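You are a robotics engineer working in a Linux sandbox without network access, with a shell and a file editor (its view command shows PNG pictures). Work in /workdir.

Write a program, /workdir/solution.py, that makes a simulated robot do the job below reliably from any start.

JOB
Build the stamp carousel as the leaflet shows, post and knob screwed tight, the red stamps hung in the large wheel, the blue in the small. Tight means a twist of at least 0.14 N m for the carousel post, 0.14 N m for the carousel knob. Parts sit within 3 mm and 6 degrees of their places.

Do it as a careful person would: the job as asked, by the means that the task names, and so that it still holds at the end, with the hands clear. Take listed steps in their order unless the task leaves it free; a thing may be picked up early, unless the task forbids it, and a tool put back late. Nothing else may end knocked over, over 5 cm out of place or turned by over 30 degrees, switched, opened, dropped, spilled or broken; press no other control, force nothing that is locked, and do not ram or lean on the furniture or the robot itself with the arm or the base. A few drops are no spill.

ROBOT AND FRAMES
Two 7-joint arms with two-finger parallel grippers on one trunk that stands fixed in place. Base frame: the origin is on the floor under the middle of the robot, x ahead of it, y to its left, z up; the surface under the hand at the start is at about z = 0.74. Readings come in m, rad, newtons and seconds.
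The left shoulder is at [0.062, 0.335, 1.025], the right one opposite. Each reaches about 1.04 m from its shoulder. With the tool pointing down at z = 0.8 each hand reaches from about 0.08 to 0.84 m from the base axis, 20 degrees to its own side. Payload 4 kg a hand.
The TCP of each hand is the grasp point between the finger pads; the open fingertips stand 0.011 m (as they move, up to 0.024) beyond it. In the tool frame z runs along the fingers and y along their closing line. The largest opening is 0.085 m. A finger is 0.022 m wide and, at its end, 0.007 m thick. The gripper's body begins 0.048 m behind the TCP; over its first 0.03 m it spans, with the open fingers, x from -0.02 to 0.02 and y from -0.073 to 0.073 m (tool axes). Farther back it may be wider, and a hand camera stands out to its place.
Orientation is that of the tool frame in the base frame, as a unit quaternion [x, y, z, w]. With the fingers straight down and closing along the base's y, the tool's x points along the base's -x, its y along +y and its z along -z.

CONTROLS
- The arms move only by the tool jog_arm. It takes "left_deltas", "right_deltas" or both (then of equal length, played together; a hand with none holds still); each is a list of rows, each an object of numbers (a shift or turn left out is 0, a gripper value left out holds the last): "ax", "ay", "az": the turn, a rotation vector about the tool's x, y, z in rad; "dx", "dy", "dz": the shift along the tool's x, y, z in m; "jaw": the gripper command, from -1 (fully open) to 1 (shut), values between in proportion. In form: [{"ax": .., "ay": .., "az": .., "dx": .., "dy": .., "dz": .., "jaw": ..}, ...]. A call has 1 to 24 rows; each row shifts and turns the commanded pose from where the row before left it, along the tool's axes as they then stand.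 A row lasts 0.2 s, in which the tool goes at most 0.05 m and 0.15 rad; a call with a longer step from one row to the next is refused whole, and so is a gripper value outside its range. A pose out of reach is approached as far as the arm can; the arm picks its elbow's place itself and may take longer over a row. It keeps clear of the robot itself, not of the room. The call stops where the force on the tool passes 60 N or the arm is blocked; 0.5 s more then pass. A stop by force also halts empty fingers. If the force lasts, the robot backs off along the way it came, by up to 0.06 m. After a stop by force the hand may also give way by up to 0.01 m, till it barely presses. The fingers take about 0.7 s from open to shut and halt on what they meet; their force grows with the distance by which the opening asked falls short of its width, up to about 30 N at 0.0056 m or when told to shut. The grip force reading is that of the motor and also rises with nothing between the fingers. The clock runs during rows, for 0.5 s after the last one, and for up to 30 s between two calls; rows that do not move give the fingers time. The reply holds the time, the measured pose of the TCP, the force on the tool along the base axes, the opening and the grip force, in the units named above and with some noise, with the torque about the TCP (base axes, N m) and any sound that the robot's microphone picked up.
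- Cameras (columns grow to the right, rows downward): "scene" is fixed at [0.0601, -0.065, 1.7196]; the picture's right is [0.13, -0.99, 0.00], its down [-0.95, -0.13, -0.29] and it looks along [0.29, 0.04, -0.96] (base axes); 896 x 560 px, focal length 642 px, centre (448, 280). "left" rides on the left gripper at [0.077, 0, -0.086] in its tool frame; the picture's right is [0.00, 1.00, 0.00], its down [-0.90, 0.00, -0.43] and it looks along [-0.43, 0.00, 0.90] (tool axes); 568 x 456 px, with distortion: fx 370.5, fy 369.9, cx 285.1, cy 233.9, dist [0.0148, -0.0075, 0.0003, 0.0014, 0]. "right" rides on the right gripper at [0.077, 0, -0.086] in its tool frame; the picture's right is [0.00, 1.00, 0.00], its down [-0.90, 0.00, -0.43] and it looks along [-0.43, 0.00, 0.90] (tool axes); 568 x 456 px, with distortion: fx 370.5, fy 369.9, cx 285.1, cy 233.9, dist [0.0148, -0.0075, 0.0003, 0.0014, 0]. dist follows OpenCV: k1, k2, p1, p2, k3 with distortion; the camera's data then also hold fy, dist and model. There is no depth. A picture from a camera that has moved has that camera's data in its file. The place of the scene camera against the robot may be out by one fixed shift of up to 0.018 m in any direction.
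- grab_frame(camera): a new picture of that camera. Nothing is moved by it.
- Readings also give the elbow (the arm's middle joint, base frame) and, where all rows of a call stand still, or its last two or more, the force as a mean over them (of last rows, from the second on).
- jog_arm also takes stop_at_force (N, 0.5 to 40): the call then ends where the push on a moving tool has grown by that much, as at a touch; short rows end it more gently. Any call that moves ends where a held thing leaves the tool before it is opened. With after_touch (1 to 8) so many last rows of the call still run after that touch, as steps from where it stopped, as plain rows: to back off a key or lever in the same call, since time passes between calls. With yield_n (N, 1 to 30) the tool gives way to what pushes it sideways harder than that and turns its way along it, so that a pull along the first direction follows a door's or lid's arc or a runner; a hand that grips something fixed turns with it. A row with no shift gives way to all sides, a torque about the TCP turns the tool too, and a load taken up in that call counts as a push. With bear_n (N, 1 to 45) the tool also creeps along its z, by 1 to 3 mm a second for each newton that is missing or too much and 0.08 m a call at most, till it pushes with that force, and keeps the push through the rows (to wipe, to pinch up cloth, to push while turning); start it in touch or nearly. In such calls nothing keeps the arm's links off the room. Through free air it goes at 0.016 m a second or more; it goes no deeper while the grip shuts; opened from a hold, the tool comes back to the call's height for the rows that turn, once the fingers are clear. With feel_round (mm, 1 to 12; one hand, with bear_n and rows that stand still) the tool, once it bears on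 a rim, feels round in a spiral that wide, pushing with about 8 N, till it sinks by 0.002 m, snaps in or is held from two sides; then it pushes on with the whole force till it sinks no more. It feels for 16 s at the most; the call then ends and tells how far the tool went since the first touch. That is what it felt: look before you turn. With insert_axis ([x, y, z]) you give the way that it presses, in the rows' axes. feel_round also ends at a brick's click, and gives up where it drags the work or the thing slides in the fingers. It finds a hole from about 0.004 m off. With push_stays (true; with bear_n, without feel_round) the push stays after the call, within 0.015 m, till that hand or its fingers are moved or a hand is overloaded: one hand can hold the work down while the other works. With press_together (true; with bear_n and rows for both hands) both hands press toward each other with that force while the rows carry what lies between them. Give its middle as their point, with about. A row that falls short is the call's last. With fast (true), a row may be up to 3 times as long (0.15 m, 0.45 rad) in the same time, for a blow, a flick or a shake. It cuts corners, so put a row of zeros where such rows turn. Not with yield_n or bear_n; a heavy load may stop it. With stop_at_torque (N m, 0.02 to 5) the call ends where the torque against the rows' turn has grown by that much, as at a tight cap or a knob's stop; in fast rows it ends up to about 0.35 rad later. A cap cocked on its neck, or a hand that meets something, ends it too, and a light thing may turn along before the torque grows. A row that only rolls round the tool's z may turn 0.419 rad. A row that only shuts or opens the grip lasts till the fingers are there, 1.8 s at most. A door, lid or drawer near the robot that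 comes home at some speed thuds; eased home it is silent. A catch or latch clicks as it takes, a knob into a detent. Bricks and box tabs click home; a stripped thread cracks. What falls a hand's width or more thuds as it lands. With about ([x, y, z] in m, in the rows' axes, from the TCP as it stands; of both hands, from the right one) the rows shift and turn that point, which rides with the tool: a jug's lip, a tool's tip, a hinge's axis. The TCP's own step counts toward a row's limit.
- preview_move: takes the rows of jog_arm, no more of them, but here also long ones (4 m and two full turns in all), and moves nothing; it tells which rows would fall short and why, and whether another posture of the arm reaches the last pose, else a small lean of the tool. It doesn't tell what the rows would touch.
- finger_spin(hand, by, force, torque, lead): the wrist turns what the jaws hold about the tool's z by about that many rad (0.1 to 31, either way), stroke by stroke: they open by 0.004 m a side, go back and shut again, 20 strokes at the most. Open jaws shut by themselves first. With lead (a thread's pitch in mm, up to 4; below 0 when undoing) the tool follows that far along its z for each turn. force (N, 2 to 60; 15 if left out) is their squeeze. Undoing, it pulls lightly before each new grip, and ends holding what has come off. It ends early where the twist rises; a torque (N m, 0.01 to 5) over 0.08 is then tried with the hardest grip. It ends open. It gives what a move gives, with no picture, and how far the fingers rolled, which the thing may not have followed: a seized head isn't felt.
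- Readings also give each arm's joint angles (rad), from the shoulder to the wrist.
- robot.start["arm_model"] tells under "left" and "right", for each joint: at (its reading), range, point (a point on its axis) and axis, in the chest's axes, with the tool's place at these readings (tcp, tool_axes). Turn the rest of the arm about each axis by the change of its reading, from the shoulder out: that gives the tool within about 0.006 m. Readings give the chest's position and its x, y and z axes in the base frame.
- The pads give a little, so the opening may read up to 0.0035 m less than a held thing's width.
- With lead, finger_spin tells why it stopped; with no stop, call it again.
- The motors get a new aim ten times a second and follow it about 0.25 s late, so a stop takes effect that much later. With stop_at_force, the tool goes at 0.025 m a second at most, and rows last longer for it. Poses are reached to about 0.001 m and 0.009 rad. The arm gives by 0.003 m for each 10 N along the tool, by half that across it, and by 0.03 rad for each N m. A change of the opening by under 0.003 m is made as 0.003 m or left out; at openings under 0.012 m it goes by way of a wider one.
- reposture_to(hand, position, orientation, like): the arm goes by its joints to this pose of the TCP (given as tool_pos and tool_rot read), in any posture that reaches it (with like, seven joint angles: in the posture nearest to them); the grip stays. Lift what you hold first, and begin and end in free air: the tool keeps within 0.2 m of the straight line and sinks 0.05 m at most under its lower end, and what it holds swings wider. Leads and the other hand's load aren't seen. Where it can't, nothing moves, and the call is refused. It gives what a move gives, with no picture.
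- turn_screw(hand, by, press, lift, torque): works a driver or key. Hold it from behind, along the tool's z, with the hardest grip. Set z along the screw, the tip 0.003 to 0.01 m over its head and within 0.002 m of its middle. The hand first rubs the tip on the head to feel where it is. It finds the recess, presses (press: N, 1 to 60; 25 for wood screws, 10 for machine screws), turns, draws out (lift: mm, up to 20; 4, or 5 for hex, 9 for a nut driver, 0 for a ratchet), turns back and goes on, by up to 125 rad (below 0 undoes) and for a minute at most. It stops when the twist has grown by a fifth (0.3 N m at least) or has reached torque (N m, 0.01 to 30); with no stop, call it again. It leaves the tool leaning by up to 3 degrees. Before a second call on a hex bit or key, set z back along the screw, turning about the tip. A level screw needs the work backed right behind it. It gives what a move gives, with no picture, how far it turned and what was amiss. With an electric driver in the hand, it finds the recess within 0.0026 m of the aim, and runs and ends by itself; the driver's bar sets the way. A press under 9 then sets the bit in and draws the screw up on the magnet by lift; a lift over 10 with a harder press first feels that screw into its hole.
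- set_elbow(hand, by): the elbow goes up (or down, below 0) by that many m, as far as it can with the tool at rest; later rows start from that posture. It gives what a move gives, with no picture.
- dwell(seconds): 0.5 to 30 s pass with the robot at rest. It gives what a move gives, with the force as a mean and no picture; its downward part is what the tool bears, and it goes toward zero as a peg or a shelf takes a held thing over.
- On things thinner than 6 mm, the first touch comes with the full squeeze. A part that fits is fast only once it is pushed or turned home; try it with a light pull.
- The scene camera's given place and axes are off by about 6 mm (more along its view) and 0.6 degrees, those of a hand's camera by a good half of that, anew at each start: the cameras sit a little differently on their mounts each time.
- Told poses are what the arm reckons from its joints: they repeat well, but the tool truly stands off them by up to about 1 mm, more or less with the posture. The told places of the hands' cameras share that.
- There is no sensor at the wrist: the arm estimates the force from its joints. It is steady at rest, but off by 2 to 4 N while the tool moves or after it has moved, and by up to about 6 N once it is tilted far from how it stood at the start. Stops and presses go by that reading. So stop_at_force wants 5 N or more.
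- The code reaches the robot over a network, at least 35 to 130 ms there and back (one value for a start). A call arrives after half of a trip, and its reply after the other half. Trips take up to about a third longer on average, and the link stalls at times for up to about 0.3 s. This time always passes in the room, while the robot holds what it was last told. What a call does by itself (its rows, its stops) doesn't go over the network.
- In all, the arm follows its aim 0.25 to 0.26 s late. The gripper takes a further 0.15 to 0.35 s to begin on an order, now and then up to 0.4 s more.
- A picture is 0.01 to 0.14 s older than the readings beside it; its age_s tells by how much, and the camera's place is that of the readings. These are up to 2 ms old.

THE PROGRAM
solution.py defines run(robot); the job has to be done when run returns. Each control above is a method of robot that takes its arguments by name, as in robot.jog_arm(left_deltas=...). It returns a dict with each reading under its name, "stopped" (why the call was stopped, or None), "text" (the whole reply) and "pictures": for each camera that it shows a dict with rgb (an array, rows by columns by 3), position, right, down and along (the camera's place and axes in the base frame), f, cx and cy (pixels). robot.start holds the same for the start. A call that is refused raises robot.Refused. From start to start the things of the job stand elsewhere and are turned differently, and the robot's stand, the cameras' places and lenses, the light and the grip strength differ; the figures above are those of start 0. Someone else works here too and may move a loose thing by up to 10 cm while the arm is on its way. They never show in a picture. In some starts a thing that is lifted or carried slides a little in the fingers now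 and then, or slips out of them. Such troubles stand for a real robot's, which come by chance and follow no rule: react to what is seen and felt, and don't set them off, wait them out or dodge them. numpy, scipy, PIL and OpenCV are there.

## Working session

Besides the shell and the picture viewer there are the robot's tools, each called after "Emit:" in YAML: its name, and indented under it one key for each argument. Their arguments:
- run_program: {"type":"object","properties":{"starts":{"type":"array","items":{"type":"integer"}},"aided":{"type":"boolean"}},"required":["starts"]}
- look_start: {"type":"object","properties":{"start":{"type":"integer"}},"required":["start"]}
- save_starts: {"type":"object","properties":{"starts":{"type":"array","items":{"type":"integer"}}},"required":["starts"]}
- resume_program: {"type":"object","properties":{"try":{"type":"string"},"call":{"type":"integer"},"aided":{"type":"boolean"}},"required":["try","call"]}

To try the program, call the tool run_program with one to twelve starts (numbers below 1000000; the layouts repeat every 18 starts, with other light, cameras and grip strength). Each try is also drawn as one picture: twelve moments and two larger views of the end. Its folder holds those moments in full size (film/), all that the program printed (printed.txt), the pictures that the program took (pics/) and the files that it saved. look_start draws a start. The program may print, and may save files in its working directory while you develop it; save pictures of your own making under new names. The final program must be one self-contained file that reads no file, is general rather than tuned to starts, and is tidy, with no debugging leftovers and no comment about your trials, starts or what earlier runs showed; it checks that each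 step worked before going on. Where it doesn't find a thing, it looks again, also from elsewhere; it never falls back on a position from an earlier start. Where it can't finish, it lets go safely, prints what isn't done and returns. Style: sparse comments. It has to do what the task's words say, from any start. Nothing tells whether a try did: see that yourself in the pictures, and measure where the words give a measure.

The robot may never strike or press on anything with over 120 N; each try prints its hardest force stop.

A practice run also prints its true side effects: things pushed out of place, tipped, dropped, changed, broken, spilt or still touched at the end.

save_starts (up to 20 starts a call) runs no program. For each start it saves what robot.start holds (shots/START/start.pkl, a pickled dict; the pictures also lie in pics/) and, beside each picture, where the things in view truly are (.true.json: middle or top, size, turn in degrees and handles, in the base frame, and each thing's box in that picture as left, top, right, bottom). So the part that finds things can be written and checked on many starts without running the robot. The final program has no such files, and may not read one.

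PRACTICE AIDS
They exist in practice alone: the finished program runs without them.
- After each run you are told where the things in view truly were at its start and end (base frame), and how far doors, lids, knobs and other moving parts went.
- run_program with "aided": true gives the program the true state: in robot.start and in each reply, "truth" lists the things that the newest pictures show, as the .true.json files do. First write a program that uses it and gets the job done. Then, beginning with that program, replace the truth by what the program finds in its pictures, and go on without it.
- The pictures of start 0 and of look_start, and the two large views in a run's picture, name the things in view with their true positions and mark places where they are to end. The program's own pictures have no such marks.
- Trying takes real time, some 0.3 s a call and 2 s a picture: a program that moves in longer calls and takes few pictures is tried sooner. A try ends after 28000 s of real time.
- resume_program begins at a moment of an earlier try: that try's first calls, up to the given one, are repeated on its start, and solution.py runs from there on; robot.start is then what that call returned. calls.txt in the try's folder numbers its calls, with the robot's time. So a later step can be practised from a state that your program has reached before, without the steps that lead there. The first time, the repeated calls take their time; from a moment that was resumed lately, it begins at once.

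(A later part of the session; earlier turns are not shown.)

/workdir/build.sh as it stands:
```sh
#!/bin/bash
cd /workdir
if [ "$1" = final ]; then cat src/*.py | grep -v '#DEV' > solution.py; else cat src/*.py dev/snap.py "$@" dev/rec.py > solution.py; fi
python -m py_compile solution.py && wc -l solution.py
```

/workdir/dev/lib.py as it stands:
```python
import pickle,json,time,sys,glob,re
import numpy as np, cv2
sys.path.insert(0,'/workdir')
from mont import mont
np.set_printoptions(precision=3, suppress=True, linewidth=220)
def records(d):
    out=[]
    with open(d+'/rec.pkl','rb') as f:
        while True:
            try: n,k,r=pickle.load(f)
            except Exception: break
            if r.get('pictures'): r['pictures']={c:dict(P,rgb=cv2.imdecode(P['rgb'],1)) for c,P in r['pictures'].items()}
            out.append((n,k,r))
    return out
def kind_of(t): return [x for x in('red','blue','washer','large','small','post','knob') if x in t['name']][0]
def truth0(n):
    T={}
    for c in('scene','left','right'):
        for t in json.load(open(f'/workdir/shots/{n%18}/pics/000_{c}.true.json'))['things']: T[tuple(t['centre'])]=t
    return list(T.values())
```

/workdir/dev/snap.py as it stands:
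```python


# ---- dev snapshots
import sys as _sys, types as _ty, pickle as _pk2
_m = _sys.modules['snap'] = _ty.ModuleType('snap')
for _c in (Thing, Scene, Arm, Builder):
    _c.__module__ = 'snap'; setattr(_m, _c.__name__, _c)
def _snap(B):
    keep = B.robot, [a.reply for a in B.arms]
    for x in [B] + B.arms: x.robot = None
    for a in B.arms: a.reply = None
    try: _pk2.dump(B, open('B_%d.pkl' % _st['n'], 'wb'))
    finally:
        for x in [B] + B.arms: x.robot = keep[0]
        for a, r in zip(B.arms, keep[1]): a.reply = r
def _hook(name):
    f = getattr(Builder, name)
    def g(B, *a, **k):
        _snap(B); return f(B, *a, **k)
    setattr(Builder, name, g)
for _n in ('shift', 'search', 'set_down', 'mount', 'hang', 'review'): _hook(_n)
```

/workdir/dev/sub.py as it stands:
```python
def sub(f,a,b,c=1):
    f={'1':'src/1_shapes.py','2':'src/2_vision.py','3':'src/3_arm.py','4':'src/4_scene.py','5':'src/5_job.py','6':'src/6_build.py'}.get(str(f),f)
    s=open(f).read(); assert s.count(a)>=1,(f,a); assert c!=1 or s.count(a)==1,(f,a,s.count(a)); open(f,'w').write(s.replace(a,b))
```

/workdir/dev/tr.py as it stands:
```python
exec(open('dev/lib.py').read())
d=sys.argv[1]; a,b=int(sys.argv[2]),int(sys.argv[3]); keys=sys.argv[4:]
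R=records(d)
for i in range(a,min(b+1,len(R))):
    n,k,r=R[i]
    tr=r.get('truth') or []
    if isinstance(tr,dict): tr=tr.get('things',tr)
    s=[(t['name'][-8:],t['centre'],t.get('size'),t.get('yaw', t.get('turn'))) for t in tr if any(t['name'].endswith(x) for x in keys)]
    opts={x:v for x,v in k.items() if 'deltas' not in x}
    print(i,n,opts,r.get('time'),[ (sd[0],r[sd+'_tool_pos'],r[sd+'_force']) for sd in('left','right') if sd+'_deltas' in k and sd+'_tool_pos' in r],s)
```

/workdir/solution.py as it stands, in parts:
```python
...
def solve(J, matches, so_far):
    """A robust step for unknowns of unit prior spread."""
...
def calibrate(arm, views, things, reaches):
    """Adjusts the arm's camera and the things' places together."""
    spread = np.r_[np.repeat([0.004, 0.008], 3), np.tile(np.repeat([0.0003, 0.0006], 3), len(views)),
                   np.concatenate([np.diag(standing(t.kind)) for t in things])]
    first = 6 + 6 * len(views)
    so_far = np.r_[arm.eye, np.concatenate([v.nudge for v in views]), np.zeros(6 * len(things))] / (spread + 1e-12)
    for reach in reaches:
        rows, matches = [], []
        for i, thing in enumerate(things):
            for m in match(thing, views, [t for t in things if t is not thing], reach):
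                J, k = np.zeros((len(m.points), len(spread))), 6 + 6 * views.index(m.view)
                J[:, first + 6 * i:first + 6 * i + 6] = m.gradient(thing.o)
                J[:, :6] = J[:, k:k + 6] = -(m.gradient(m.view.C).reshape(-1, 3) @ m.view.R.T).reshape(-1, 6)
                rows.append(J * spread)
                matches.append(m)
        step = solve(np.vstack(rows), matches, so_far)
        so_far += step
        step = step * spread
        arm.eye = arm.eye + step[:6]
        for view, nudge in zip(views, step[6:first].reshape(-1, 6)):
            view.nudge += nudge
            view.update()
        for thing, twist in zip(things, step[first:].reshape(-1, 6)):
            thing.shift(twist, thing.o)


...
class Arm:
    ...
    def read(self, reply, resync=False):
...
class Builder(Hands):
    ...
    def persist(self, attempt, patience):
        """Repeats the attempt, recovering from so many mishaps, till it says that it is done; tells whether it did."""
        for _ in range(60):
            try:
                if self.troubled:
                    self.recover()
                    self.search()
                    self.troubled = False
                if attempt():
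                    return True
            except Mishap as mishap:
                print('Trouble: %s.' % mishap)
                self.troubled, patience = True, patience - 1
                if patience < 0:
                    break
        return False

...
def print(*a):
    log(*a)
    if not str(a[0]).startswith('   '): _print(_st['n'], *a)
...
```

```bash
cd /workdir && ls runs/029_start140 && grep -v '   try' runs/029_start140/log.txt | cut -c1-200 | grep -v -e '   slot' -e 'no way' -e '   track' | awk '$1>=255 && $1<=300'; python dev/tr.py runs/029_start140 262 298 'carousel post' | tail -40
```

```text
B_123.pkl
B_141.pkl
B_159.pkl
B_177.pkl
B_189.pkl
B_198.pkl
B_215.pkl
B_233.pkl
B_251.pkl
B_295.pkl
B_316.pkl
B_341.pkl
B_359.pkl
B_376.pkl
B_395.pkl
B_40.pkl
B_414.pkl
B_462.pkl
B_471.pkl
B_50.pkl
B_58.pkl
B_67.pkl
B_75.pkl
B_97.pkl
calls.txt
film
film.png
log.txt
pics
printed.txt
rec.pkl
solution.py
 256  368    sight [0.175 0.008 0.   ] 0.67 0.77
 258  369    grip 0.0248 [-0.607  0.    72.1  ] [-0.234 -0.021  0.   ] 0.67
 260  371    hold [0.036 0.019 0.   ] 0.0 [0.65 0.65 0.63 0.63 0.15 0.65 0.65 0.65] 0.26
 264  379    hold [-0.136  0.208 -0.   ] 0.0 [0.66 0.66 0.66 0.66 0.15 0.66 0.67 0.66] 0.27
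 267  383 mount post left [0.524 0.059 0.945 2.064 0.   ] off [-0.398  0.055]
 268  386       short left [0.524 0.059 0.935 2.064 0.   ] [ 0.995 -0.225  3.804] [0.8, 0.8, -1.8] stopped in row 11 (left hand): the force on the tool changed by as much as 
 269  386    hold [ 0.022 -0.063  0.   ] -0.0 [0.66 0.66 0.68 0.68 0.14 0.66 0.66 0.66] 0.27
 269  386    lowered 4.304014595602923 [0.8, 0.8, -1.8]
 270  404       | the left tool went since the first touch: [-0.0014, 0.0011, -0.0051]
 270  404    felt [0.523 0.059 0.933] [-2.7, 3.0, 4.8]
 271  405    eased [0.523 0.059 0.933] [-2.4, 2.7, 4.9]
 272  411       | fingers rolled: 0.942
 272  411       | strokes: 1
 272  411    spun 0.942 1 [0.523 0.058 0.928] 0.0376 None
 274  426       | fingers rolled: 3.002
 274  426       | strokes: 2
 274  426    spun 3.002 2 [0.523 0.058 0.935] 0.0384 None
 276  441       | fingers rolled: 3.002
 276  441       | strokes: 2
 276  441    spun 3.002 2 [0.523 0.059 0.934] 0.0379 None
 278  456       | fingers rolled: 3.002
 278  456       | strokes: 2
 278  456    spun 3.002 2 [0.523 0.059 0.934] 0.0376 None
 280  470       | fingers rolled: 3.002
 280  470       | strokes: 2
 280  470    spun 3.002 2 [0.523 0.059 0.933] 0.0379 None
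 282  485       | fingers rolled: 3.002
 282  485       | strokes: 2
 282  485    spun 3.002 2 [0.523 0.06  0.933] 0.0384 None
 284  500       | fingers rolled: 3.002
 284  500       | strokes: 2
 284  500    spun 3.002 2 [0.522 0.059 0.932] 0.0379 None
 286  515       | fingers rolled: 3.002
 286  515       | strokes: 2
 286  515    spun 3.002 2 [0.523 0.059 0.931] 0.0376 None
 288  530       | fingers rolled: 3.002
 288  530       | strokes: 2
 288  530    spun 3.002 2 [0.523 0.06  0.931] 0.0379 None
 290  548       | fingers rolled: 0.035
 290  548       | strokes: 2
 290  548    spun 0.035 2 [0.523 0.06  0.931] 0.0384 the twist at the wrist rose to the torque asked for
 292  562       | fingers rolled: 0.017
 292  562       | strokes: 2
 292  562    spun 0.017 2 [0.523 0.06  0.93 ] 0.0376 the twist at the wrist rose to the torque asked for
 295  565    mounted [-1.202  0.147  0.   ] 0.71 0.78
 298  572 pick washer left [ 0.538 -0.086  0.778  1.309  0.   ] room 0.01 12
 299  572    sight [-0.157  1.085  0.   ] 0.7 1.0
262 jog_arm {} 376.6 [('l', [0.5941, -0.0503, 0.9605], [0.0, 0.8, -1.8])] [('sel post', [0.594, -0.05, 0.946], [0.025, 0.025, 0.114], -146.0)]
263 jog_arm {} 378.8 [('l', [0.5244, 0.0587, 0.9607], [0.5, -0.1, -2.5])] [('sel post', [0.524, 0.059, 0.946], [0.025, 0.025, 0.114], -146.0)]
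264 grab_frame {'camera': 'left'} None [] [('sel post', [0.524, 0.059, 0.946], [0.025, 0.025, 0.114], -146.0)]
265 jog_arm {} 381.0 [('l', [0.5247, 0.0584, 0.9447], [0.7, 0.6, -3.1])] [('sel post', [0.525, 0.058, 0.929], [0.025, 0.025, 0.114], -146.0)]
266 jog_arm {} 382.2 [('l', [0.5244, 0.0577, 0.9449], [0.9, 0.9, -3.1])] [('sel post', [0.524, 0.058, 0.93], [0.025, 0.025, 0.114], -146.0)]
267 jog_arm {} 383.4 [('l', [0.524, 0.0584, 0.9446], [0.2, 0.7, -2.5])] [('sel post', [0.524, 0.059, 0.929], [0.025, 0.025, 0.114], -146.0)]
268 jog_arm {'stop_at_force': 8} 386.1 [('l', [0.5246, 0.0589, 0.9384], [0.8, 0.8, -1.8])] [('sel post', [0.525, 0.059, 0.924], [0.025, 0.025, 0.114], -146.0)]
269 grab_frame {'camera': 'left'} None [] [('sel post', [0.525, 0.059, 0.924], [0.025, 0.025, 0.114], -146.0)]
270 jog_arm {'bear_n': 8, 'feel_round': 3} 403.6 [('l', [0.5232, 0.0595, 0.933], [-2.7, 3.0, 4.8])] [('sel post', [0.523, 0.06, 0.919], [0.025, 0.025, 0.114], -142.0)]
271 jog_arm {'yield_n': 3} 405.2 [('l', [0.5232, 0.0594, 0.933], [-2.4, 2.7, 4.9])] [('sel post', [0.523, 0.06, 0.919], [0.025, 0.025, 0.114], -142.0)]
272 finger_spin {'hand': 'left', 'by': 0.9449656487497164, 'force': 15, 'torque': 0.2, 'lead': np.float64(1.25)} 411.2 [] [('sel post', [0.523, 0.06, 0.919], [0.025, 0.025, 0.114], 165.0)]
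273 jog_arm {} 416.6 [('l', [0.5226, 0.0608, 0.9348], [1.0, -1.3, -1.4])] [('sel post', [0.523, 0.06, 0.919], [0.025, 0.025, 0.114], 173.0)]
274 finger_spin {'hand': 'left', 'by': 3.0, 'force': 15, 'torque': 0.2, 'lead': np.float64(1.25)} 426.4 [] [('sel post', [0.523, 0.06, 0.918], [0.025, 0.025, 0.114], 1.0)]
275 jog_arm {} 431.7 [('l', [0.522, 0.0613, 0.9345], [0.6, -1.3, -0.6])] [('sel post', [0.523, 0.06, 0.918], [0.025, 0.025, 0.114], 1.0)]
276 finger_spin {'hand': 'left', 'by': 3.0, 'force': 15, 'torque': 0.2, 'lead': np.float64(1.25)} 441.2 [] [('sel post', [0.523, 0.06, 0.918], [0.025, 0.025, 0.114], -171.0)]
277 jog_arm {} 446.6 [('l', [0.5226, 0.0612, 0.9342], [0.7, -0.3, 0.0])] [('sel post', [0.523, 0.06, 0.918], [0.025, 0.025, 0.114], -171.0)]
278 finger_spin {'hand': 'left', 'by': 3.0, 'force': 15, 'torque': 0.2, 'lead': np.float64(1.25)} 455.7 [] [('sel post', [0.523, 0.06, 0.917], [0.025, 0.025, 0.114], 17.0)]
279 jog_arm {} 461.1 [('l', [0.5218, 0.0607, 0.9333], [0.5, 0.7, -1.3])] [('sel post', [0.523, 0.06, 0.917], [0.025, 0.025, 0.114], 17.0)]
280 finger_spin {'hand': 'left', 'by': 3.0, 'force': 15, 'torque': 0.2, 'lead': np.float64(1.25)} 470.5 [] [('sel post', [0.523, 0.06, 0.917], [0.025, 0.025, 0.114], -156.0)]
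281 jog_arm {} 475.9 [('l', [0.5228, 0.0593, 0.933], [0.4, -0.7, -0.3])] [('sel post', [0.523, 0.06, 0.917], [0.025, 0.025, 0.114], -156.0)]
282 finger_spin {'hand': 'left', 'by': 3.0, 'force': 15, 'torque': 0.2, 'lead': np.float64(1.25)} 485.4 [] [('sel post', [0.523, 0.06, 0.916], [0.025, 0.025, 0.114], 32.0)]
283 jog_arm {} 490.7 [('l', [0.5234, 0.0597, 0.9321], [0.3, 0.0, 0.0])] [('sel post', [0.523, 0.06, 0.916], [0.025, 0.025, 0.114], 32.0)]
284 finger_spin {'hand': 'left', 'by': 3.0, 'force': 15, 'torque': 0.2, 'lead': np.float64(1.25)} 499.9 [] [('sel post', [0.523, 0.06, 0.915], [0.025, 0.025, 0.114], -138.0)]
285 jog_arm {} 505.2 [('l', [0.5228, 0.0609, 0.932], [0.4, 0.4, -0.6])] [('sel post', [0.523, 0.06, 0.915], [0.025, 0.025, 0.114], -138.0)]
286 finger_spin {'hand': 'left', 'by': 3.0, 'force': 15, 'torque': 0.2, 'lead': np.float64(1.25)} 514.7 [] [('sel post', [0.523, 0.06, 0.915], [0.025, 0.025, 0.114], 50.0)]
287 jog_arm {} 520.1 [('l', [0.5225, 0.0604, 0.9315], [1.2, 1.3, -0.5])] [('sel post', [0.523, 0.06, 0.915], [0.025, 0.025, 0.114], 50.0)]
288 finger_spin {'hand': 'left', 'by': 3.0, 'force': 15, 'torque': 0.2, 'lead': np.float64(1.25)} 529.8 [] [('sel post', [0.523, 0.06, 0.914], [0.025, 0.025, 0.114], -123.0)]
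289 jog_arm {} 535.2 [('l', [0.5228, 0.0596, 0.931], [-0.3, -0.2, -1.1])] [('sel post', [0.523, 0.06, 0.914], [0.025, 0.025, 0.114], -123.0)]
290 finger_spin {'hand': 'left', 'by': 3.0, 'force': 15, 'torque': 0.2, 'lead': np.float64(1.25)} 547.9 [] [('sel post', [0.523, 0.06, 0.914], [0.025, 0.025, 0.114], -138.0)]
291 jog_arm {} 549.0 [('l', [0.523, 0.0605, 0.9303], [0.2, 0.4, -1.5])] [('sel post', [0.523, 0.06, 0.914], [0.025, 0.025, 0.114], -138.0)]
292 finger_spin {'hand': 'left', 'by': 0.5, 'force': 60, 'torque': 0.3, 'lead': np.float64(1.25)} 562.1 [] [('sel post', [0.523, 0.06, 0.914], [0.025, 0.025, 0.114], -145.0)]
293 jog_arm {} 563.3 [('l', [0.5234, 0.06, 0.9303], [1.5, 0.6, -1.4])] [('sel post', [0.523, 0.06, 0.914], [0.025, 0.025, 0.114], -145.0)]
294 jog_arm {} 565.3 [('l', [0.5234, 0.061, 1.0147], [0.2, 0.1, -1.1])] [('sel post', [0.523, 0.06, 0.914], [0.025, 0.025, 0.114], -145.0)]
295 grab_frame {'camera': 'left'} None [] [('sel post', [0.523, 0.06, 0.914], [0.025, 0.025, 0.114], -145.0)]
296 preview_move {} None [] [('sel post', [0.523, 0.06, 0.914], [0.025, 0.025, 0.114], -145.0)]
297 jog_arm {} 571.3 [('l', [0.5385, -0.0862, 0.8865], [0.3, -0.4, 0.0])] [('sel post', [0.523, 0.06, 0.914], [0.025, 0.025, 0.114], -145.0)]
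298 jog_arm {} 572.3 [('l', [0.5377, -0.0857, 0.8427], [0.1, 0.1, 1.0])] [('sel post', [0.523, 0.06, 0.914], [0.025, 0.025, 0.114], -145.0)]
```

```bash
cd /workdir && grep -v '   try' runs/029_start127/log.txt | cut -c1-200 | grep -v -e '   slot' -e 'no way' -e '   track' | awk '$1>=405 && $1<=482'; python dev/tr.py runs/029_start127 410 445 'carousel knob' | tail -40
```

```text
 405  748    hung [-0.754  0.648  0.   ] 0.75 0.61
 407  754 pick knob right [ 0.458 -0.273  0.79  -1.833  0.   ] room 0.03 22
 408  754    sight [-0.224  0.464  0.   ] 0.85 1.0
 410  758    sight [0.085 0.31  0.   ] 0.86 1.0
 412  760    grip 0.0296 [-0.363 -0.    40.605] [-0.031 -0.205 -0.001] 0.82
 414  761    hold [ 0.005 -0.013 -0.   ] 0.0 [0.82 0.83 0.83 0.83 0.29 0.84 0.83 0.82] 0.56
 418  770    hold [ 1.676  0.355 -0.   ] 0.0 [0.69 0.75 0.75 0.75 0.75 0.76 0.76 0.69] 0.55
 419  772 mount knob right [ 0.522 -0.041  1.016 -2.038  0.001] off [0.38 0.03]
 422  777       short right [ 0.522 -0.041  1.004 -2.038  0.001] [0.883 1.432 7.521] [-0.2, 0.7, 2.0] stopped in row 6 (right hand): the force on the tool changed by as much as 
 423  777    hold [ 0.113 -0.204 -0.   ] -0.0 [0.77 0.81 0.81 0.82 0.26 0.84 0.84 0.77] 0.55
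 423  777    lowered 3.311616952652696 [-0.2, 0.7, 2.0]
 424  794       | the right tool went since the first touch: [0.0014, 0.0018, 0.0004]
 424  794    felt [ 0.524 -0.037  1.012] [-3.7, -7.5, 8.4]
 425  796    eased [ 0.524 -0.037  1.011] [-3.3, -6.8, 8.5]
 428  800       short right [ 0.524 -0.037  1.003 -2.043  0.007] [0.3   0.2   8.421] [-5.4, -8.5, 20.1] 
 429  800    hold [ 0.056 -0.178 -0.   ] 0.0 [0.78 0.81 0.81 0.81 0.23 0.83 0.83 0.78] 0.55
 429  800    lowered 3.3146464991509195 [-5.4, -8.5, 20.1]
 430  817       | the right tool went since the first touch: [-0.0002, -0.0008, -0.0002]
 430  817    felt [ 0.524 -0.038  1.012] [-5.4, -5.3, 7.9]
 431  819    eased [ 0.524 -0.038  1.012] [-4.9, -5.5, 9.0]
 434  823       short right [ 0.524 -0.038  1.003 -2.033  0.004] [-0.2    0.     8.315] [-6.7, -7.2, 22.3] 
 435  823    hold [-0.02  -0.125 -0.   ] 0.0 [0.78 0.8  0.81 0.81 0.26 0.83 0.83 0.78] 0.55
 435  823    lowered 3.2108603889834386 [-6.7, -7.2, 22.3]
 436  840       | the right tool went since the first touch: [0.0001, 0.0012, 0.0002]
 436  840    felt [ 0.524 -0.037  1.011] [-1.2, -7.5, 10.0]
 437  842    eased [ 0.524 -0.037  1.011] [-1.7, -7.5, 10.3]
 437  842 Trouble: the knob does not go down the spindle.
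 438  842    hold [-0.04  -0.077  0.   ] 0.0 [0.77 0.8  0.8  0.8  0.26 0.83 0.83 0.77] 0.54
 439  844       short right [ 0.524 -0.037  1.071 -2.036  0.002] [  0.    2.5 -57.1] [-0.6, -1.4, 3.4] stopped in row 4 (right hand): the force on the tool changed by as much as 
 441  850       short right [ 0.523 -0.261  0.858 -2.094  0.001] [ 0.282  1.674 -4.311] [-2.1, -3.2, -1.1] 
 443  851    hold [ 0.02  -0.019  0.   ] -0.0 [0.77 0.79 0.79 0.79 0.12 0.82 0.81 0.77] 0.54
 445  854 set down knob right [ 0.523 -0.261  0.79  -2.094  0.001] [ 0.523 -0.259  0.752] 0.19319782905250127
 448  857    sight [-1.019 -2.332  0.   ] 0.84 1.0
 448  857 search 0 [] [ 0.297 -0.176  0.751]
 459  876 pick knob right [ 0.522 -0.261  0.79  -2.094  0.   ] room 0.03 22
 460  876    sight [0.149 0.123 0.   ] 0.85 1.0
 462  880    sight [-0.155 -0.333  0.   ] 0.83 1.0
 464  882    grip 0.0296 [-0.482  0.    41.199] [ 0.168 -0.234  0.001] 0.77
 466  884    hold [ 0.05  -0.014  0.   ] -0.0 [0.82 0.83 0.83 0.83 0.3  0.84 0.82 0.82] 0.57
 470  891    hold [-0.092 -0.062 -0.   ] 0.0 [0.75 0.74 0.74 0.39 0.11 0.74 0.75 0.75] 0.58
 474  897 mount knob right [ 0.524 -0.038  1.016 -2.037  0.002] off [-0.333 -0.245]
 476  901    lowered -0.10022471528225996 [-0.4, -2.9, 3.6]
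 477  909       | fingers rolled: 2.042
 477  909       | strokes: 2
 477  909    spun 2.042 2 [ 0.524 -0.039  1.007] 0.0441 None
 479  923       | fingers rolled: 3.002
 479  923       | strokes: 2
 479  923    spun 3.002 2 [ 0.523 -0.038  1.006] 0.0445 None
 481  938       | fingers rolled: 3.002
 481  938       | strokes: 2
 481  938    spun 3.002 2 [ 0.524 -0.039  1.008] 0.0441 None
410 grab_frame {'camera': 'right'} None [] [('sel knob', [0.458, -0.274, 0.765], [0.03, 0.03, 0.033], 20.0)]
411 jog_arm {} 759.5 [('r', [0.4569, -0.2721, 0.7896], [0.1, -3.7, 1.7])] [('sel knob', [0.457, -0.274, 0.766], [0.03, 0.03, 0.033], 20.0)]
412 grab_frame {'camera': 'right'} None [] [('sel knob', [0.457, -0.274, 0.766], [0.03, 0.03, 0.033], 20.0)]
413 jog_arm {} 761.2 [('r', [0.4568, -0.2725, 0.8189], [-0.1, -3.6, 0.3])] [('sel knob', [0.457, -0.274, 0.795], [0.03, 0.03, 0.033], 20.0)]
414 grab_frame {'camera': 'right'} None [] [('sel knob', [0.457, -0.274, 0.795], [0.03, 0.03, 0.033], 20.0)]
415 preview_move {} None [] [('sel knob', [0.457, -0.274, 0.795], [0.03, 0.03, 0.033], 20.0)]
416 jog_arm {} 767.6 [('r', [0.5215, -0.1698, 1.0313], [0.2, -0.8, -0.7])] [('sel knob', [0.522, -0.171, 1.007], [0.03, 0.03, 0.033], 9.0)]
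417 jog_arm {} 769.8 [('r', [0.5223, -0.0399, 1.0306], [1.1, -1.2, 1.6])] [('sel knob', [0.523, -0.041, 1.004], [0.03, 0.03, 0.033], 4.0)]
418 grab_frame {'camera': 'right'} None [] [('sel knob', [0.523, -0.041, 1.004], [0.03, 0.03, 0.033], 4.0)]
419 jog_arm {} 771.6 [('r', [0.5222, -0.0406, 1.0147], [-0.1, -1.4, 0.4])] [('sel knob', [0.522, -0.042, 0.988], [0.03, 0.03, 0.033], 4.0)]
420 jog_arm {'stop_at_force': 8} 773.8 [('r', [0.5228, -0.0392, 1.0114], [1.2, 2.7, 5.3])] [('sel knob', [0.523, -0.04, 0.984], [0.03, 0.03, 0.033], 4.0)]
421 jog_arm {'stop_at_force': 8} 774.8 [('r', [0.5228, -0.0393, 1.0114], [1.1, 2.7, 5.2])] [('sel knob', [0.523, -0.04, 0.984], [0.03, 0.03, 0.033], 4.0)]
422 jog_arm {'stop_at_force': 8} 776.6 [('r', [0.5229, -0.0391, 1.0114], [-0.2, 0.7, 2.0])] [('sel knob', [0.523, -0.04, 0.984], [0.03, 0.03, 0.033], 4.0)]
423 grab_frame {'camera': 'right'} None [] [('sel knob', [0.523, -0.04, 0.984], [0.03, 0.03, 0.033], 4.0)]
424 jog_arm {'bear_n': 8, 'feel_round': 3} 794.1 [('r', [0.5241, -0.0372, 1.0115], [-3.7, -7.5, 8.4])] [('sel knob', [0.524, -0.038, 0.985], [0.03, 0.03, 0.033], 4.0)]
425 jog_arm {'yield_n': 3} 795.7 [('r', [0.5242, -0.0375, 1.0114], [-3.3, -6.8, 8.5])] [('sel knob', [0.525, -0.039, 0.985], [0.03, 0.03, 0.033], 4.0)]
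426 jog_arm {'stop_at_force': 8} 797.3 [('r', [0.5244, -0.0374, 1.0114], [-4.2, -7.5, 13.1])] [('sel knob', [0.525, -0.038, 0.985], [0.03, 0.03, 0.033], 4.0)]
427 jog_arm {'stop_at_force': 8} 798.3 [('r', [0.5244, -0.0373, 1.0114], [-4.2, -7.3, 13.0])] [('sel knob', [0.525, -0.038, 0.985], [0.03, 0.03, 0.033], 4.0)]
428 jog_arm {'stop_at_force': 8} 800.1 [('r', [0.5245, -0.0373, 1.0114], [-5.4, -8.5, 20.1])] [('sel knob', [0.525, -0.038, 0.984], [0.03, 0.03, 0.033], 4.0)]
429 grab_frame {'camera': 'right'} None [] [('sel knob', [0.525, -0.038, 0.984], [0.03, 0.03, 0.033], 4.0)]
430 jog_arm {'bear_n': 8, 'feel_round': 3} 817.1 [('r', [0.5244, -0.0381, 1.0115], [-5.4, -5.3, 7.9])] [('sel knob', [0.525, -0.039, 0.984], [0.03, 0.03, 0.033], 5.0)]
431 jog_arm {'yield_n': 3} 818.7 [('r', [0.5243, -0.0382, 1.0115], [-4.9, -5.5, 9.0])] [('sel knob', [0.525, -0.039, 0.984], [0.03, 0.03, 0.033], 5.0)]
432 jog_arm {'stop_at_force': 8} 820.3 [('r', [0.5241, -0.0383, 1.0114], [-5.7, -6.2, 14.8])] [('sel knob', [0.524, -0.039, 0.984], [0.03, 0.03, 0.033], 5.0)]
433 jog_arm {'stop_at_force': 8} 821.3 [('r', [0.5241, -0.0382, 1.0114], [-5.5, -6.0, 14.7])] [('sel knob', [0.524, -0.039, 0.984], [0.03, 0.03, 0.033], 5.0)]
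434 jog_arm {'stop_at_force': 8} 823.1 [('r', [0.5241, -0.0382, 1.0113], [-6.7, -7.2, 22.3])] [('sel knob', [0.524, -0.039, 0.984], [0.03, 0.03, 0.033], 5.0)]
435 grab_frame {'camera': 'right'} None [] [('sel knob', [0.524, -0.039, 0.984], [0.03, 0.03, 0.033], 5.0)]
436 jog_arm {'bear_n': 8, 'feel_round': 3} 840.2 [('r', [0.524, -0.0368, 1.0114], [-1.2, -7.5, 10.0])] [('sel knob', [0.525, -0.038, 0.984], [0.03, 0.03, 0.033], 5.0)]
437 jog_arm {'yield_n': 3} 841.8 [('r', [0.5243, -0.0368, 1.0113], [-1.7, -7.5, 10.3])] [('sel knob', [0.525, -0.038, 0.984], [0.03, 0.03, 0.033], 5.0)]
438 grab_frame {'camera': 'right'} None [] [('sel knob', [0.525, -0.038, 0.984], [0.03, 0.03, 0.033], 5.0)]
439 jog_arm {'stop_at_force': 8} 843.5 [('r', [0.5243, -0.0343, 1.0142], [-0.6, -1.4, 3.4])] [('sel knob', [0.524, -0.035, 0.987], [0.03, 0.03, 0.033], 5.0)]
440 preview_move {} None [] [('sel knob', [0.524, -0.035, 0.987], [0.03, 0.03, 0.033], 5.0)]
441 jog_arm {} 849.5 [('r', [0.523, -0.2593, 0.8534], [-2.1, -3.2, -1.1])] [('sel knob', [0.523, -0.261, 0.827], [0.03, 0.03, 0.033], 2.0)]
442 jog_arm {} 850.7 [('r', [0.5227, -0.2614, 0.819], [-0.7, -2.1, 0.0])] [('sel knob', [0.523, -0.263, 0.792], [0.03, 0.03, 0.033], 2.0)]
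443 grab_frame {'camera': 'right'} None [] [('sel knob', [0.523, -0.263, 0.792], [0.03, 0.03, 0.033], 2.0)]
444 jog_arm {'stop_at_force': 8} 852.9 [('r', [0.5227, -0.261, 0.7943], [-1.1, -0.6, -0.9])] [('sel knob', [0.523, -0.262, 0.767], [0.03, 0.03, 0.033], 2.0)]
445 jog_arm {'stop_at_force': 8} 854.3 [('r', [0.5228, -0.2606, 0.7926], [-1.5, -1.3, 4.5])] [('sel knob', [0.523, -0.262, 0.766], [0.03, 0.03, 0.033], 2.0)]
```

```bash
cd /workdir && grep -v '   try' runs/029_start138/log.txt | cut -c1-200 | grep -v -e '   slot' -e 'no way' -e '   track' | awk '$1>=315 && $1<=350'
```

```text
 317  586    lowered -1.099249703936822 [2.0, -0.2, 1.3]
 320  589    mounted [-0.748  2.132  0.   ] 0.66 0.82
 325  594 pick small right [ 0.533 -0.276  0.78  -1.047  0.   ] room 0.03 23
 326  594    sight [-0.623  0.246  0.   ] 0.83 0.87
 327  598       short right [ 0.533 -0.276  0.78  -1.047  0.   ] [-0.197  0.418 12.5  ] [2.5, 0.8, -0.4] stopped in row 15 (right hand): the force on the tool changed by as much as
 327  598 Trouble: the fingers met something on the way down.
 328  601 search 0 ['small'] [ 0.533 -0.276  0.752]
 339  610       short right [ 0.473 -0.04   1.031 -0.985  0.   ] [ 1.328  0.134 -1.7  ] [2.1, 0.7, 0.1] 
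 342  614 pick small right [ 0.551 -0.252  0.78  -1.047  0.   ] room 0.0291 22
 343  614    sight [-0.066  0.208  0.   ] 0.83 0.89
 345  618    sight [-0.065 -0.16   0.   ] 0.79 0.48
 347  620    grip 0.0299 [-0.738 -0.    31.696] [-0.086 -0.277 -0.001] 0.75
 349  621    hold [ 0.029 -0.025  0.   ] 0.0 [0.75 0.75 0.75 0.37 0.37 0.76 0.76 0.75] 0.42
```

```bash
cd /workdir && cp -r src dev/src_029 && python - <<'E'
exec(open('dev/sub.py').read())
sub(2,"np.r_[arm.eye, np.concatenate([v.nudge for v in views]), np.zeros","np.r_[arm.eye, np.ravel([v.nudge for v in views]), np.zeros")
sub(2,"""                matches.append(m)
        step = solve(""","""                matches.append(m)
        if not matches:
            return
        step = solve(""")
sub(6,"            except Mishap as mishap:\n","            except (Mishap, self.robot.Refused) as mishap:\n")
E
./build.sh final; python -m pyflakes solution.py 2>&1 | head; python -m pycodestyle --max-line-length=140 solution.py 2>&1 | head; awk '{print length}' solution.py | sort -n | uniq -c | tail -25; grep -n -e DEV -e 'log(' -e truth -e 'open(' solution.py
python - <<'E'
import ast,re,collections
src=open('/workdir/solution.py').read()
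t=ast.parse(src)
names=collections.Counter(re.findall(r'[A-Za-z_]\w*',src))
for n in ast.walk(t):
    if isinstance(n,(ast.FunctionDef,ast.ClassDef)) and names[n.name]<2: print('unused def',n.name)
for n in t.body:
    if isinstance(n,ast.Assign):
        for x in ast.walk(n.targets[0]):
            if isinstance(x,ast.Name) and names[x.id]<2: print('unused const',x.id)
for f in ast.walk(t):
    if isinstance(f,ast.FunctionDef):
        st={x.id for x in ast.walk(f) if isinstance(x,ast.Name) and isinstance(x.ctx,ast.Store)}|{a.arg for a in f.args.args}
        ld={x.id for x in ast.walk(f) if isinstance(x,ast.Name) and isinstance(x.ctx,ast.Load)}
        u=st-ld-{'_','self'}
        if u: print(f.name,u)
st={x.attr for x in ast.walk(t) if isinstance(x,ast.Attribute) and isinstance(x.ctx,ast.Store)}
ld={x.attr for x in ast.walk(t) if isinstance(x,ast.Attribute) and isinstance(x.ctx,ast.Load)}
print('attrs only stored',st-ld)
E
grep -n '#' solution.py | cut -c1-220
```

```text
1611 solution.py
python3.13: No module named pyflakes
python3.13: No module named pycodestyle
      5 116
      1 117
      4 118
      8 119
     10 120
      9 121
      4 122
      1 123
      7 124
      5 125
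      4 126
      2 127
      1 128
      2 129
      4 130
      3 131
      2 132
      4 133
      1 134
      2 135
      3 136
      1 137
      2 141
      1 142
      1 143
240:        layers = np.dstack([np.log(self.rgb + np.float32(12)) @ np.float32(TINTS[tint]), self.clear.astype(np.float32)])
287:    fall = -gaussian_filter1d(np.log(profile + 12), 2, axis=1, order=1)
attrs only stored {'piece'}
22:PITCH = 1.25  # of the threads, in mm a turn
30:# Convex pieces of revolution: a tint and a profile of (radius, height) in mm. The first is the one looked for.
49:WHEELS = {'large': (75, 60, 6), 'small': (53, 38, 4)}  # radius and slot circle in mm, number of slots
50:LYING = {'red': (93, 75, 60), 'blue': (91, 75, 60), 'knob': (71, 95, 118, 150, 180), 'post': (85,)}  # degrees of tilt
51:# How each material differs from its surroundings, in the logarithms of red, green and blue.
55:VIVID = {'red': 0.3, 'blue': 0.35}  # the least tint of these paints
122:    riders = ()  # things that are fitted along with it, in its frame
198:# ---------------------------------------------------------------- pictures
450:# ---------------------------------------------------------------- arms
452:TIP, PLAY = 0.024, 0.012  # the gripping fingertips beyond the TCP; what the fingers open by
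506:        self.held = self.hold = None  # the part in the fingers and its pose in the tool frame
507:        self.taken_at = self.taken_from = self.gripped = None  # on taking it: the hand's pose, the part's height, the opening
511:        self.mount, self.eye = ((camera['position'] - self.p) @ self.R, axes @ self.R), np.zeros(6)  # as told, and its error
518:            # The last joint tells which full turn the yaw is on.
632:# ---------------------------------------------------------------- the scene
791:# ---------------------------------------------------------------- handling
797:# Where the fingertips come on the upright part, and its width there (mm).
800:KEEP_CLEAR, ORBIT = 0.102, 0.13  # radii round the spindle: where no loose part may be, and where parts are carried
801:# Poses of the left hand for pictures, from the base: over the table, over the spindle, and farther out.
1044:        # The pads centre the part and square its axis.
1075:        arm.jog([arm.pose] * 3)  # notices if it is gone
1118:            cost += 8 * max(0.0, -cell[0] - 0.03)  # away from the table's edge
1170:            pad = [-0.009 * np.sign(tilt), 0, TIP - 0.002] if thing.kind == 'washer' else PAD  # a thin part needs the lowest corner
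1186:            poses = between(raised(pose, min(up, 0.025)), path[up < 0.03:], 0.008, 1)  # at first it may touch its neighbours
1205:                shift = np.r_[seen.mark - thing.mark, 0, 0] * (seen.support > 0.45)  # the wheel may hide it
1275:# ---------------------------------------------------------------- the carousel
1277:# The leaflet's steps: a part with the heights over the mat (mm) of its seat and of the spindle's tip, or stamps with their wheel.
1281:HANG = 0.039  # of a stamp's underside below its wheel's
1282:TURNS = {'post': 4, 'knob': 6}  # from the first touch of the threads to the seat
1283:STROKE = 3.0  # rad
1284:SNUG, TIGHT = 0.2, (0.3, 0.24, 0.18)  # N m, with room for the error of the arm's estimate; less only where the fingers slip
1382:            if not self.find_spindle([arm.look()]):  # now, as the wheel will hide it
1409:        if thing.kind in WHEELS:  # two slots lie along the mat, as the leaflet shows them
1424:        leeway = 0.003 if thing.kind in TURNS else 0.012  # a loose fit slides down the rest by itself
1441:        turns = max(0.0, needed - (thing.o[2] + MM - seat) / (PITCH * MM))  # it may have been left part way down
1442:        # Strokes keep to the middle of the wrist's range; near its ends the elbow swings and the hand strays.
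1504:                    # Each hand begins with the stamps and slots that the other one reaches worst.
1527:        in_view = np.cos(yaw - self.slot(wheel, k)[0]) > 0  # else the fingers hide the wheel
```

```bash
cd /workdir && grep -n '' src/*.py | grep -v '#DEV' | python -c "
import sys
for l in sys.stdin:
    f,n,t=l.rstrip('\n').split(':',2)
    if len(t)>120: print(f[4],n,len(t),t)
"; grep -n 'piece' dev/*.py | head; cat dev/sub.py
```

```text
1 54 122          'light': (0.3, 0.3, 0.4), 'dark': (-0.4, -0.35, -0.25), 'rim': (0, 0, 0), 'plain': (0, 0, 0), 'steel': (0, 0, 0)}
1 100 131                         arc(5.5, 5, np.linspace(np.pi / 2, 3 * np.pi / 2, 7)) * [1, 1, 1, -1, -1, 1] + [pitch * MM, 0, 0, 0, 0, 0],
2 6 125     """A hand camera's picture. Its pose comes from the tool's, which is told more exactly, and from the calibrated mount."""
2 46 132         flat = cv2.warpPerspective(layers, H, shape, flags=cv2.INTER_LINEAR | cv2.WARP_INVERSE_MAP, borderMode=cv2.BORDER_REPLICATE)
2 90 121         grid = ((uv + side * normals[:, ::-1] * [1, -1])[:, None] + steps[:, None] * normals[:, None]).astype(np.float32)
2 119 121         own = hidden(points, view.C, *solids([thing]), 0.7 * MM) & (piece[:, None] != np.arange(len(SHAPES[thing.kind])))
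3 60 126         self.taken_at = self.taken_from = self.gripped = None  # on taking it: the hand's pose, the part's height, the opening
3 64 125         self.mount, self.eye = ((camera['position'] - self.p) @ self.R, axes @ self.R), np.zeros(6)  # as told, and its error
3 157 130                                               orientation=Rotation.from_matrix(frame(self.home)).as_quat().tolist()), resync=True)
3 178 121         reply = self.robot.finger_spin(hand=self.side, by=angle, force=force, torque=torque, lead=np.sign(angle) * PITCH)
4 58 126         middle, reach = origins + axes * sizes[:, 1:].mean(1, keepdims=True), np.hypot(sizes[:, 0], sizes[:, 2] - sizes[:, 1])
4 105 124                 if abs(self.floor(np.array([thing.o, thing.mark])) - ground).min() < MM or abs(self.inset(thing.o)) < 0.006:
4 113 137             ranked = sorted((t for t in guesses if not self.overlaps(t, others)), key=lambda t: -support(match(t, views[:3], others, 3)))
4 118 143             fits += [t for t in tipped if t.tilt > 0.04 and self.floor(t.points).min() - 0.004 < t.bottom < self.floor(t.points).max() + 0.011]
4 130 133             spots = sorted(((*spot, view) for view in views for spot in round_spots(view, kind, self.mat.o[2])), key=lambda s: -s[0])
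4 133 124                 known = solids([t for t in self.things + found if t.kind == kind or not (kind in VIVID or t.kind == 'peg')])
4 141 134                 if thing and thing.support > least and self.leaflet_gap(thing.mark) > 0.002 and not self.overlaps(thing, self.things):
5 10 135 GRIPS = {'washer': (-3, 28), 'large': (7, 30), 'small': (7, 30), 'red': (46, 22), 'blue': (46, 22), 'post': (49, 25), 'knob': (17, 30)}
5 46 131         sweep = wrap((bearing(goal[:3] - centre) if apart(goal, centre) > 0.03 else np.clip(begin, -np.pi / 2, np.pi / 2)) - begin)
5 49 127                       start[3:] + (goal - start)[3:] * (lead_in + share * ORBIT * abs(sweep)) / (lead_in + ORBIT * abs(sweep))]
5 58 136             return min(0.012, *(min(0.6 * gap, 0.005) + 0.3 * apart(pose, end) + 0.03 * abs(pose - end)[3:].sum() for end, gap in ends))
5 60 121         inbound = arm.held and apart(goal, self.scene.base.o) < ORBIT and apart(arm.pose, self.scene.base.o) > KEEP_CLEAR
5 64 141                 path = [arm.drawn_in(level(p, z)) for p in low] + [arm.drawn_in(level(p, max(z, goal[2]))) for p in (low[-1], goal)] + [goal]
5 72 122         """Gets the other hand out of the way, and this arm out of a posture that would run its shoulder into its stop."""
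5 115 129         return self.views_from(arm, [np.r_[(point + spread * heading(yaw + a))[:2], height, yaw, 0] for a in (np.pi, 1.6, -1.6)])
5 122 121             options = [(arm, np.r_[point, yaw, -0.4]) for arm in self.arms for yaw in yaws_like(side + np.pi, 2 * np.pi)]
5 163 126                 scene.things.append(Thing('cup' if thing.kind == 'post' else 'peg', np.r_[thing.o[:2], scene.floor(thing.o)]))
5 173 142         rounds = [functools.partial(self.views_over, arm, poses) for poses in (SURVEY, OUTSKIRTS) for arm in (self.arm, self.other(self.arm))]
5 188 136         views = self.views_round(thing.mark, 0.88, 0.05) if self.lies_free(thing) else self.views_under(side + np.array([-0.7, 0, 0.7]))
5 198 124         """Yields the reachable ways to take the part: pose and width. Unless it is lying, the tilts count from its axis."""
5 207 123             rise, slant = (0, 0) if thing.lying else (min(0.011 * abs(tilt), 0.0025), np.arcsin(thing.axis @ heading(yaw)))
5 208 128             pose = self.scene.off_floor(pose_at(thing.at(height + rise), PAD - [0.006 * np.sin(tilt), 0, 0], yaw, tilt + slant))
5 278 129         """Measures how the part sits in the fingers now: as before, slid down, or else turned. Gives the view if it was seen."""
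5 285 121             freedom = np.array([np.r_[across * MM * x, still], np.r_[0.4 * MM * y, still], np.r_[along * MM * UP, still],
5 293 130             fits += [attempt(0.14 + 0.015 * abs(k), slid, 0.15 * k, 3, 1, 0.08) for slid in range(0, 40, 6) for k in range(-8, 9)]
5 349 124             again = scene.off_floor(pose_at(pose[:3] + frame(pose) @ hold.mark, PAD, pose[3], 0.8 * np.sign(model.axis[0])))
5 365 126         pose = next((p for p in itertools.chain(*spots, [arm.taken_at]) if self.travel(arm, raised(p, 0.03), then=[p])), None)
5 390 133         return all(self.scene.gap(thing.points + up * UP, roofs) > MM for up in np.arange(0.01, 0.1, 0.006) if thing.top + up > 0.78)
5 396 132             pad = [-0.009 * np.sign(tilt), 0, TIP - 0.002] if thing.kind == 'washer' else PAD  # a thin part needs the lowest corner
5 408 122         spots.sort(key=lambda p: apart(p, middle) - 6 * self.openness(p, size, cylinders) - 3 * min(scene.inset(p), 0.04))
5 412 125             poses = between(raised(pose, min(up, 0.025)), path[up < 0.03:], 0.008, 1)  # at first it may touch its neighbours
5 425 135                     options.append((cost + thing.lying * abs(wrap(pose[3] - bearing(thing.axis), np.pi / 2)), arm, pose, width + play))
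5 446 127         """Moves a part to a free spot, upright or at least so that it can be stood up next; tells whether a hand got at it."""
5 456 125                     options.append((cost + 0.1 * abs(pose[3] - arm.pose[3]) + 0.3 * (arm is not self.arm), arm, pose, width))
5 466 130         near = sorted((t for t in self.scene.loose() if apart(t.mark, thing.mark) < 0.1), key=lambda t: apart(t.mark, thing.mark))
6 5 130 # The leaflet's steps: a part with the heights over the mat (mm) of its seat and of the spindle's tip, or stamps with their wheel.
6 12 124 SNUG, TIGHT = 0.2, (0.3, 0.24, 0.18)  # N m, with room for the error of the arm's estimate; less only where the fingers slip
6 27 125         """Measures the carousel by one of its parts, a wheel's turn also by its stamps; tells whether that part was seen."""
6 52 124                 spots = sorted((s for view in near for s in round_spots(view, thing.kind, thing.o[2])), key=lambda s: -s[0])
6 57 131             seen = refit(stamp, nearest_views(views, stamp.mark, 4), scene.without(stamp), np.outer([0.005, 0.01], heading(angle)))
6 69 124             fits = [fit(Thing(kind, scene.base.at(z * MM)), nearest_views(views, scene.base.at(z * MM), 4), scene.without(),
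6 89 121         """Sees to one tipped part, while there is most room for that; tells whether none was left that can be got at."""
6 142 121             yaws = yaws_like(arm.pose[3] + self.scene.mat.yaw + np.pi / 2 - thing.yaw, 2 * np.pi / WHEELS[thing.kind][2])
6 202 141                 way = [pose_at(point + up * UP, hold.o, yaw, lean(hold)) for point, up in ((beside, 0.013), (place, 0.013), (place, 0.0005))]
6 209 133         """The best ways into a slot for a stamp that is yet to be taken: cost, poses and hold. Leaning, the hand reaches farther."""
6 218 121         return [t for t in self.scene.loose() if min(self.scene.gaps(poses, 0.032, hold, self.scene.without(t))) < 0.005]
6 249 136         for k, way in ((j, way) for j in sorted(empty, key=lambda j: j != k) for _, way in self.hanging_poses(arm, wheel, j, arm.hold)):
6 300 133         ways = sorted(((cost, arm, way[2]) for arm in self.arms for cost, way, _ in self.ways_in(arm, wheel, k)), key=lambda w: w[0])
6 325 122         if not self.persist(lambda: not self.clear_ground() and (self.hang if len(step) == 2 else self.mount)(*step), 12):
dev/meas.py:9:def pieces(kind,S):
dev/meas.py:21:    g=type('g',(),S); ps=pieces(kind,S); out=[]
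dev/meas.py:60:        for i,(m,p) in enumerate(pieces(o['kind'],S)):
dev/v010.py:29:# Convex pieces of revolution: a tint and a profile of (radius, height) in mm. The first is the one looked for.
dev/v010.py:104:HULLS = {kind: [np.vstack([arc(r, z, circle(int(32 + r)))[:, :3] for r, z in profile]) for _, profile in pieces]
dev/v010.py:105:         for kind, pieces in SHAPES.items()}
dev/v010.py:106:CYLINDERS = {kind: MM * np.array([(max(p)[0], p[0][1], p[-1][1]) for _, p in pieces]).reshape(-1, 3)
dev/v010.py:107:             for kind, pieces in SHAPES.items()}
dev/v010.py:108:MARKS = {kind: MM * np.mean([z for r, z in pieces[0][1] if r == max(pieces[0][1])[0]]) if pieces else 0.0
dev/v010.py:109:         for kind, pieces in SHAPES.items()}
def sub(f,a,b,c=1):
    f={'1':'src/1_shapes.py','2':'src/2_vision.py','3':'src/3_arm.py','4':'src/4_scene.py','5':'src/5_job.py','6':'src/6_build.py'}.get(str(f),f)
    s=open(f).read(); assert s.count(a)>=1,(f,a); assert c!=1 or s.count(a)==1,(f,a,s.count(a)); open(f,'w').write(s.replace(a,b))
```

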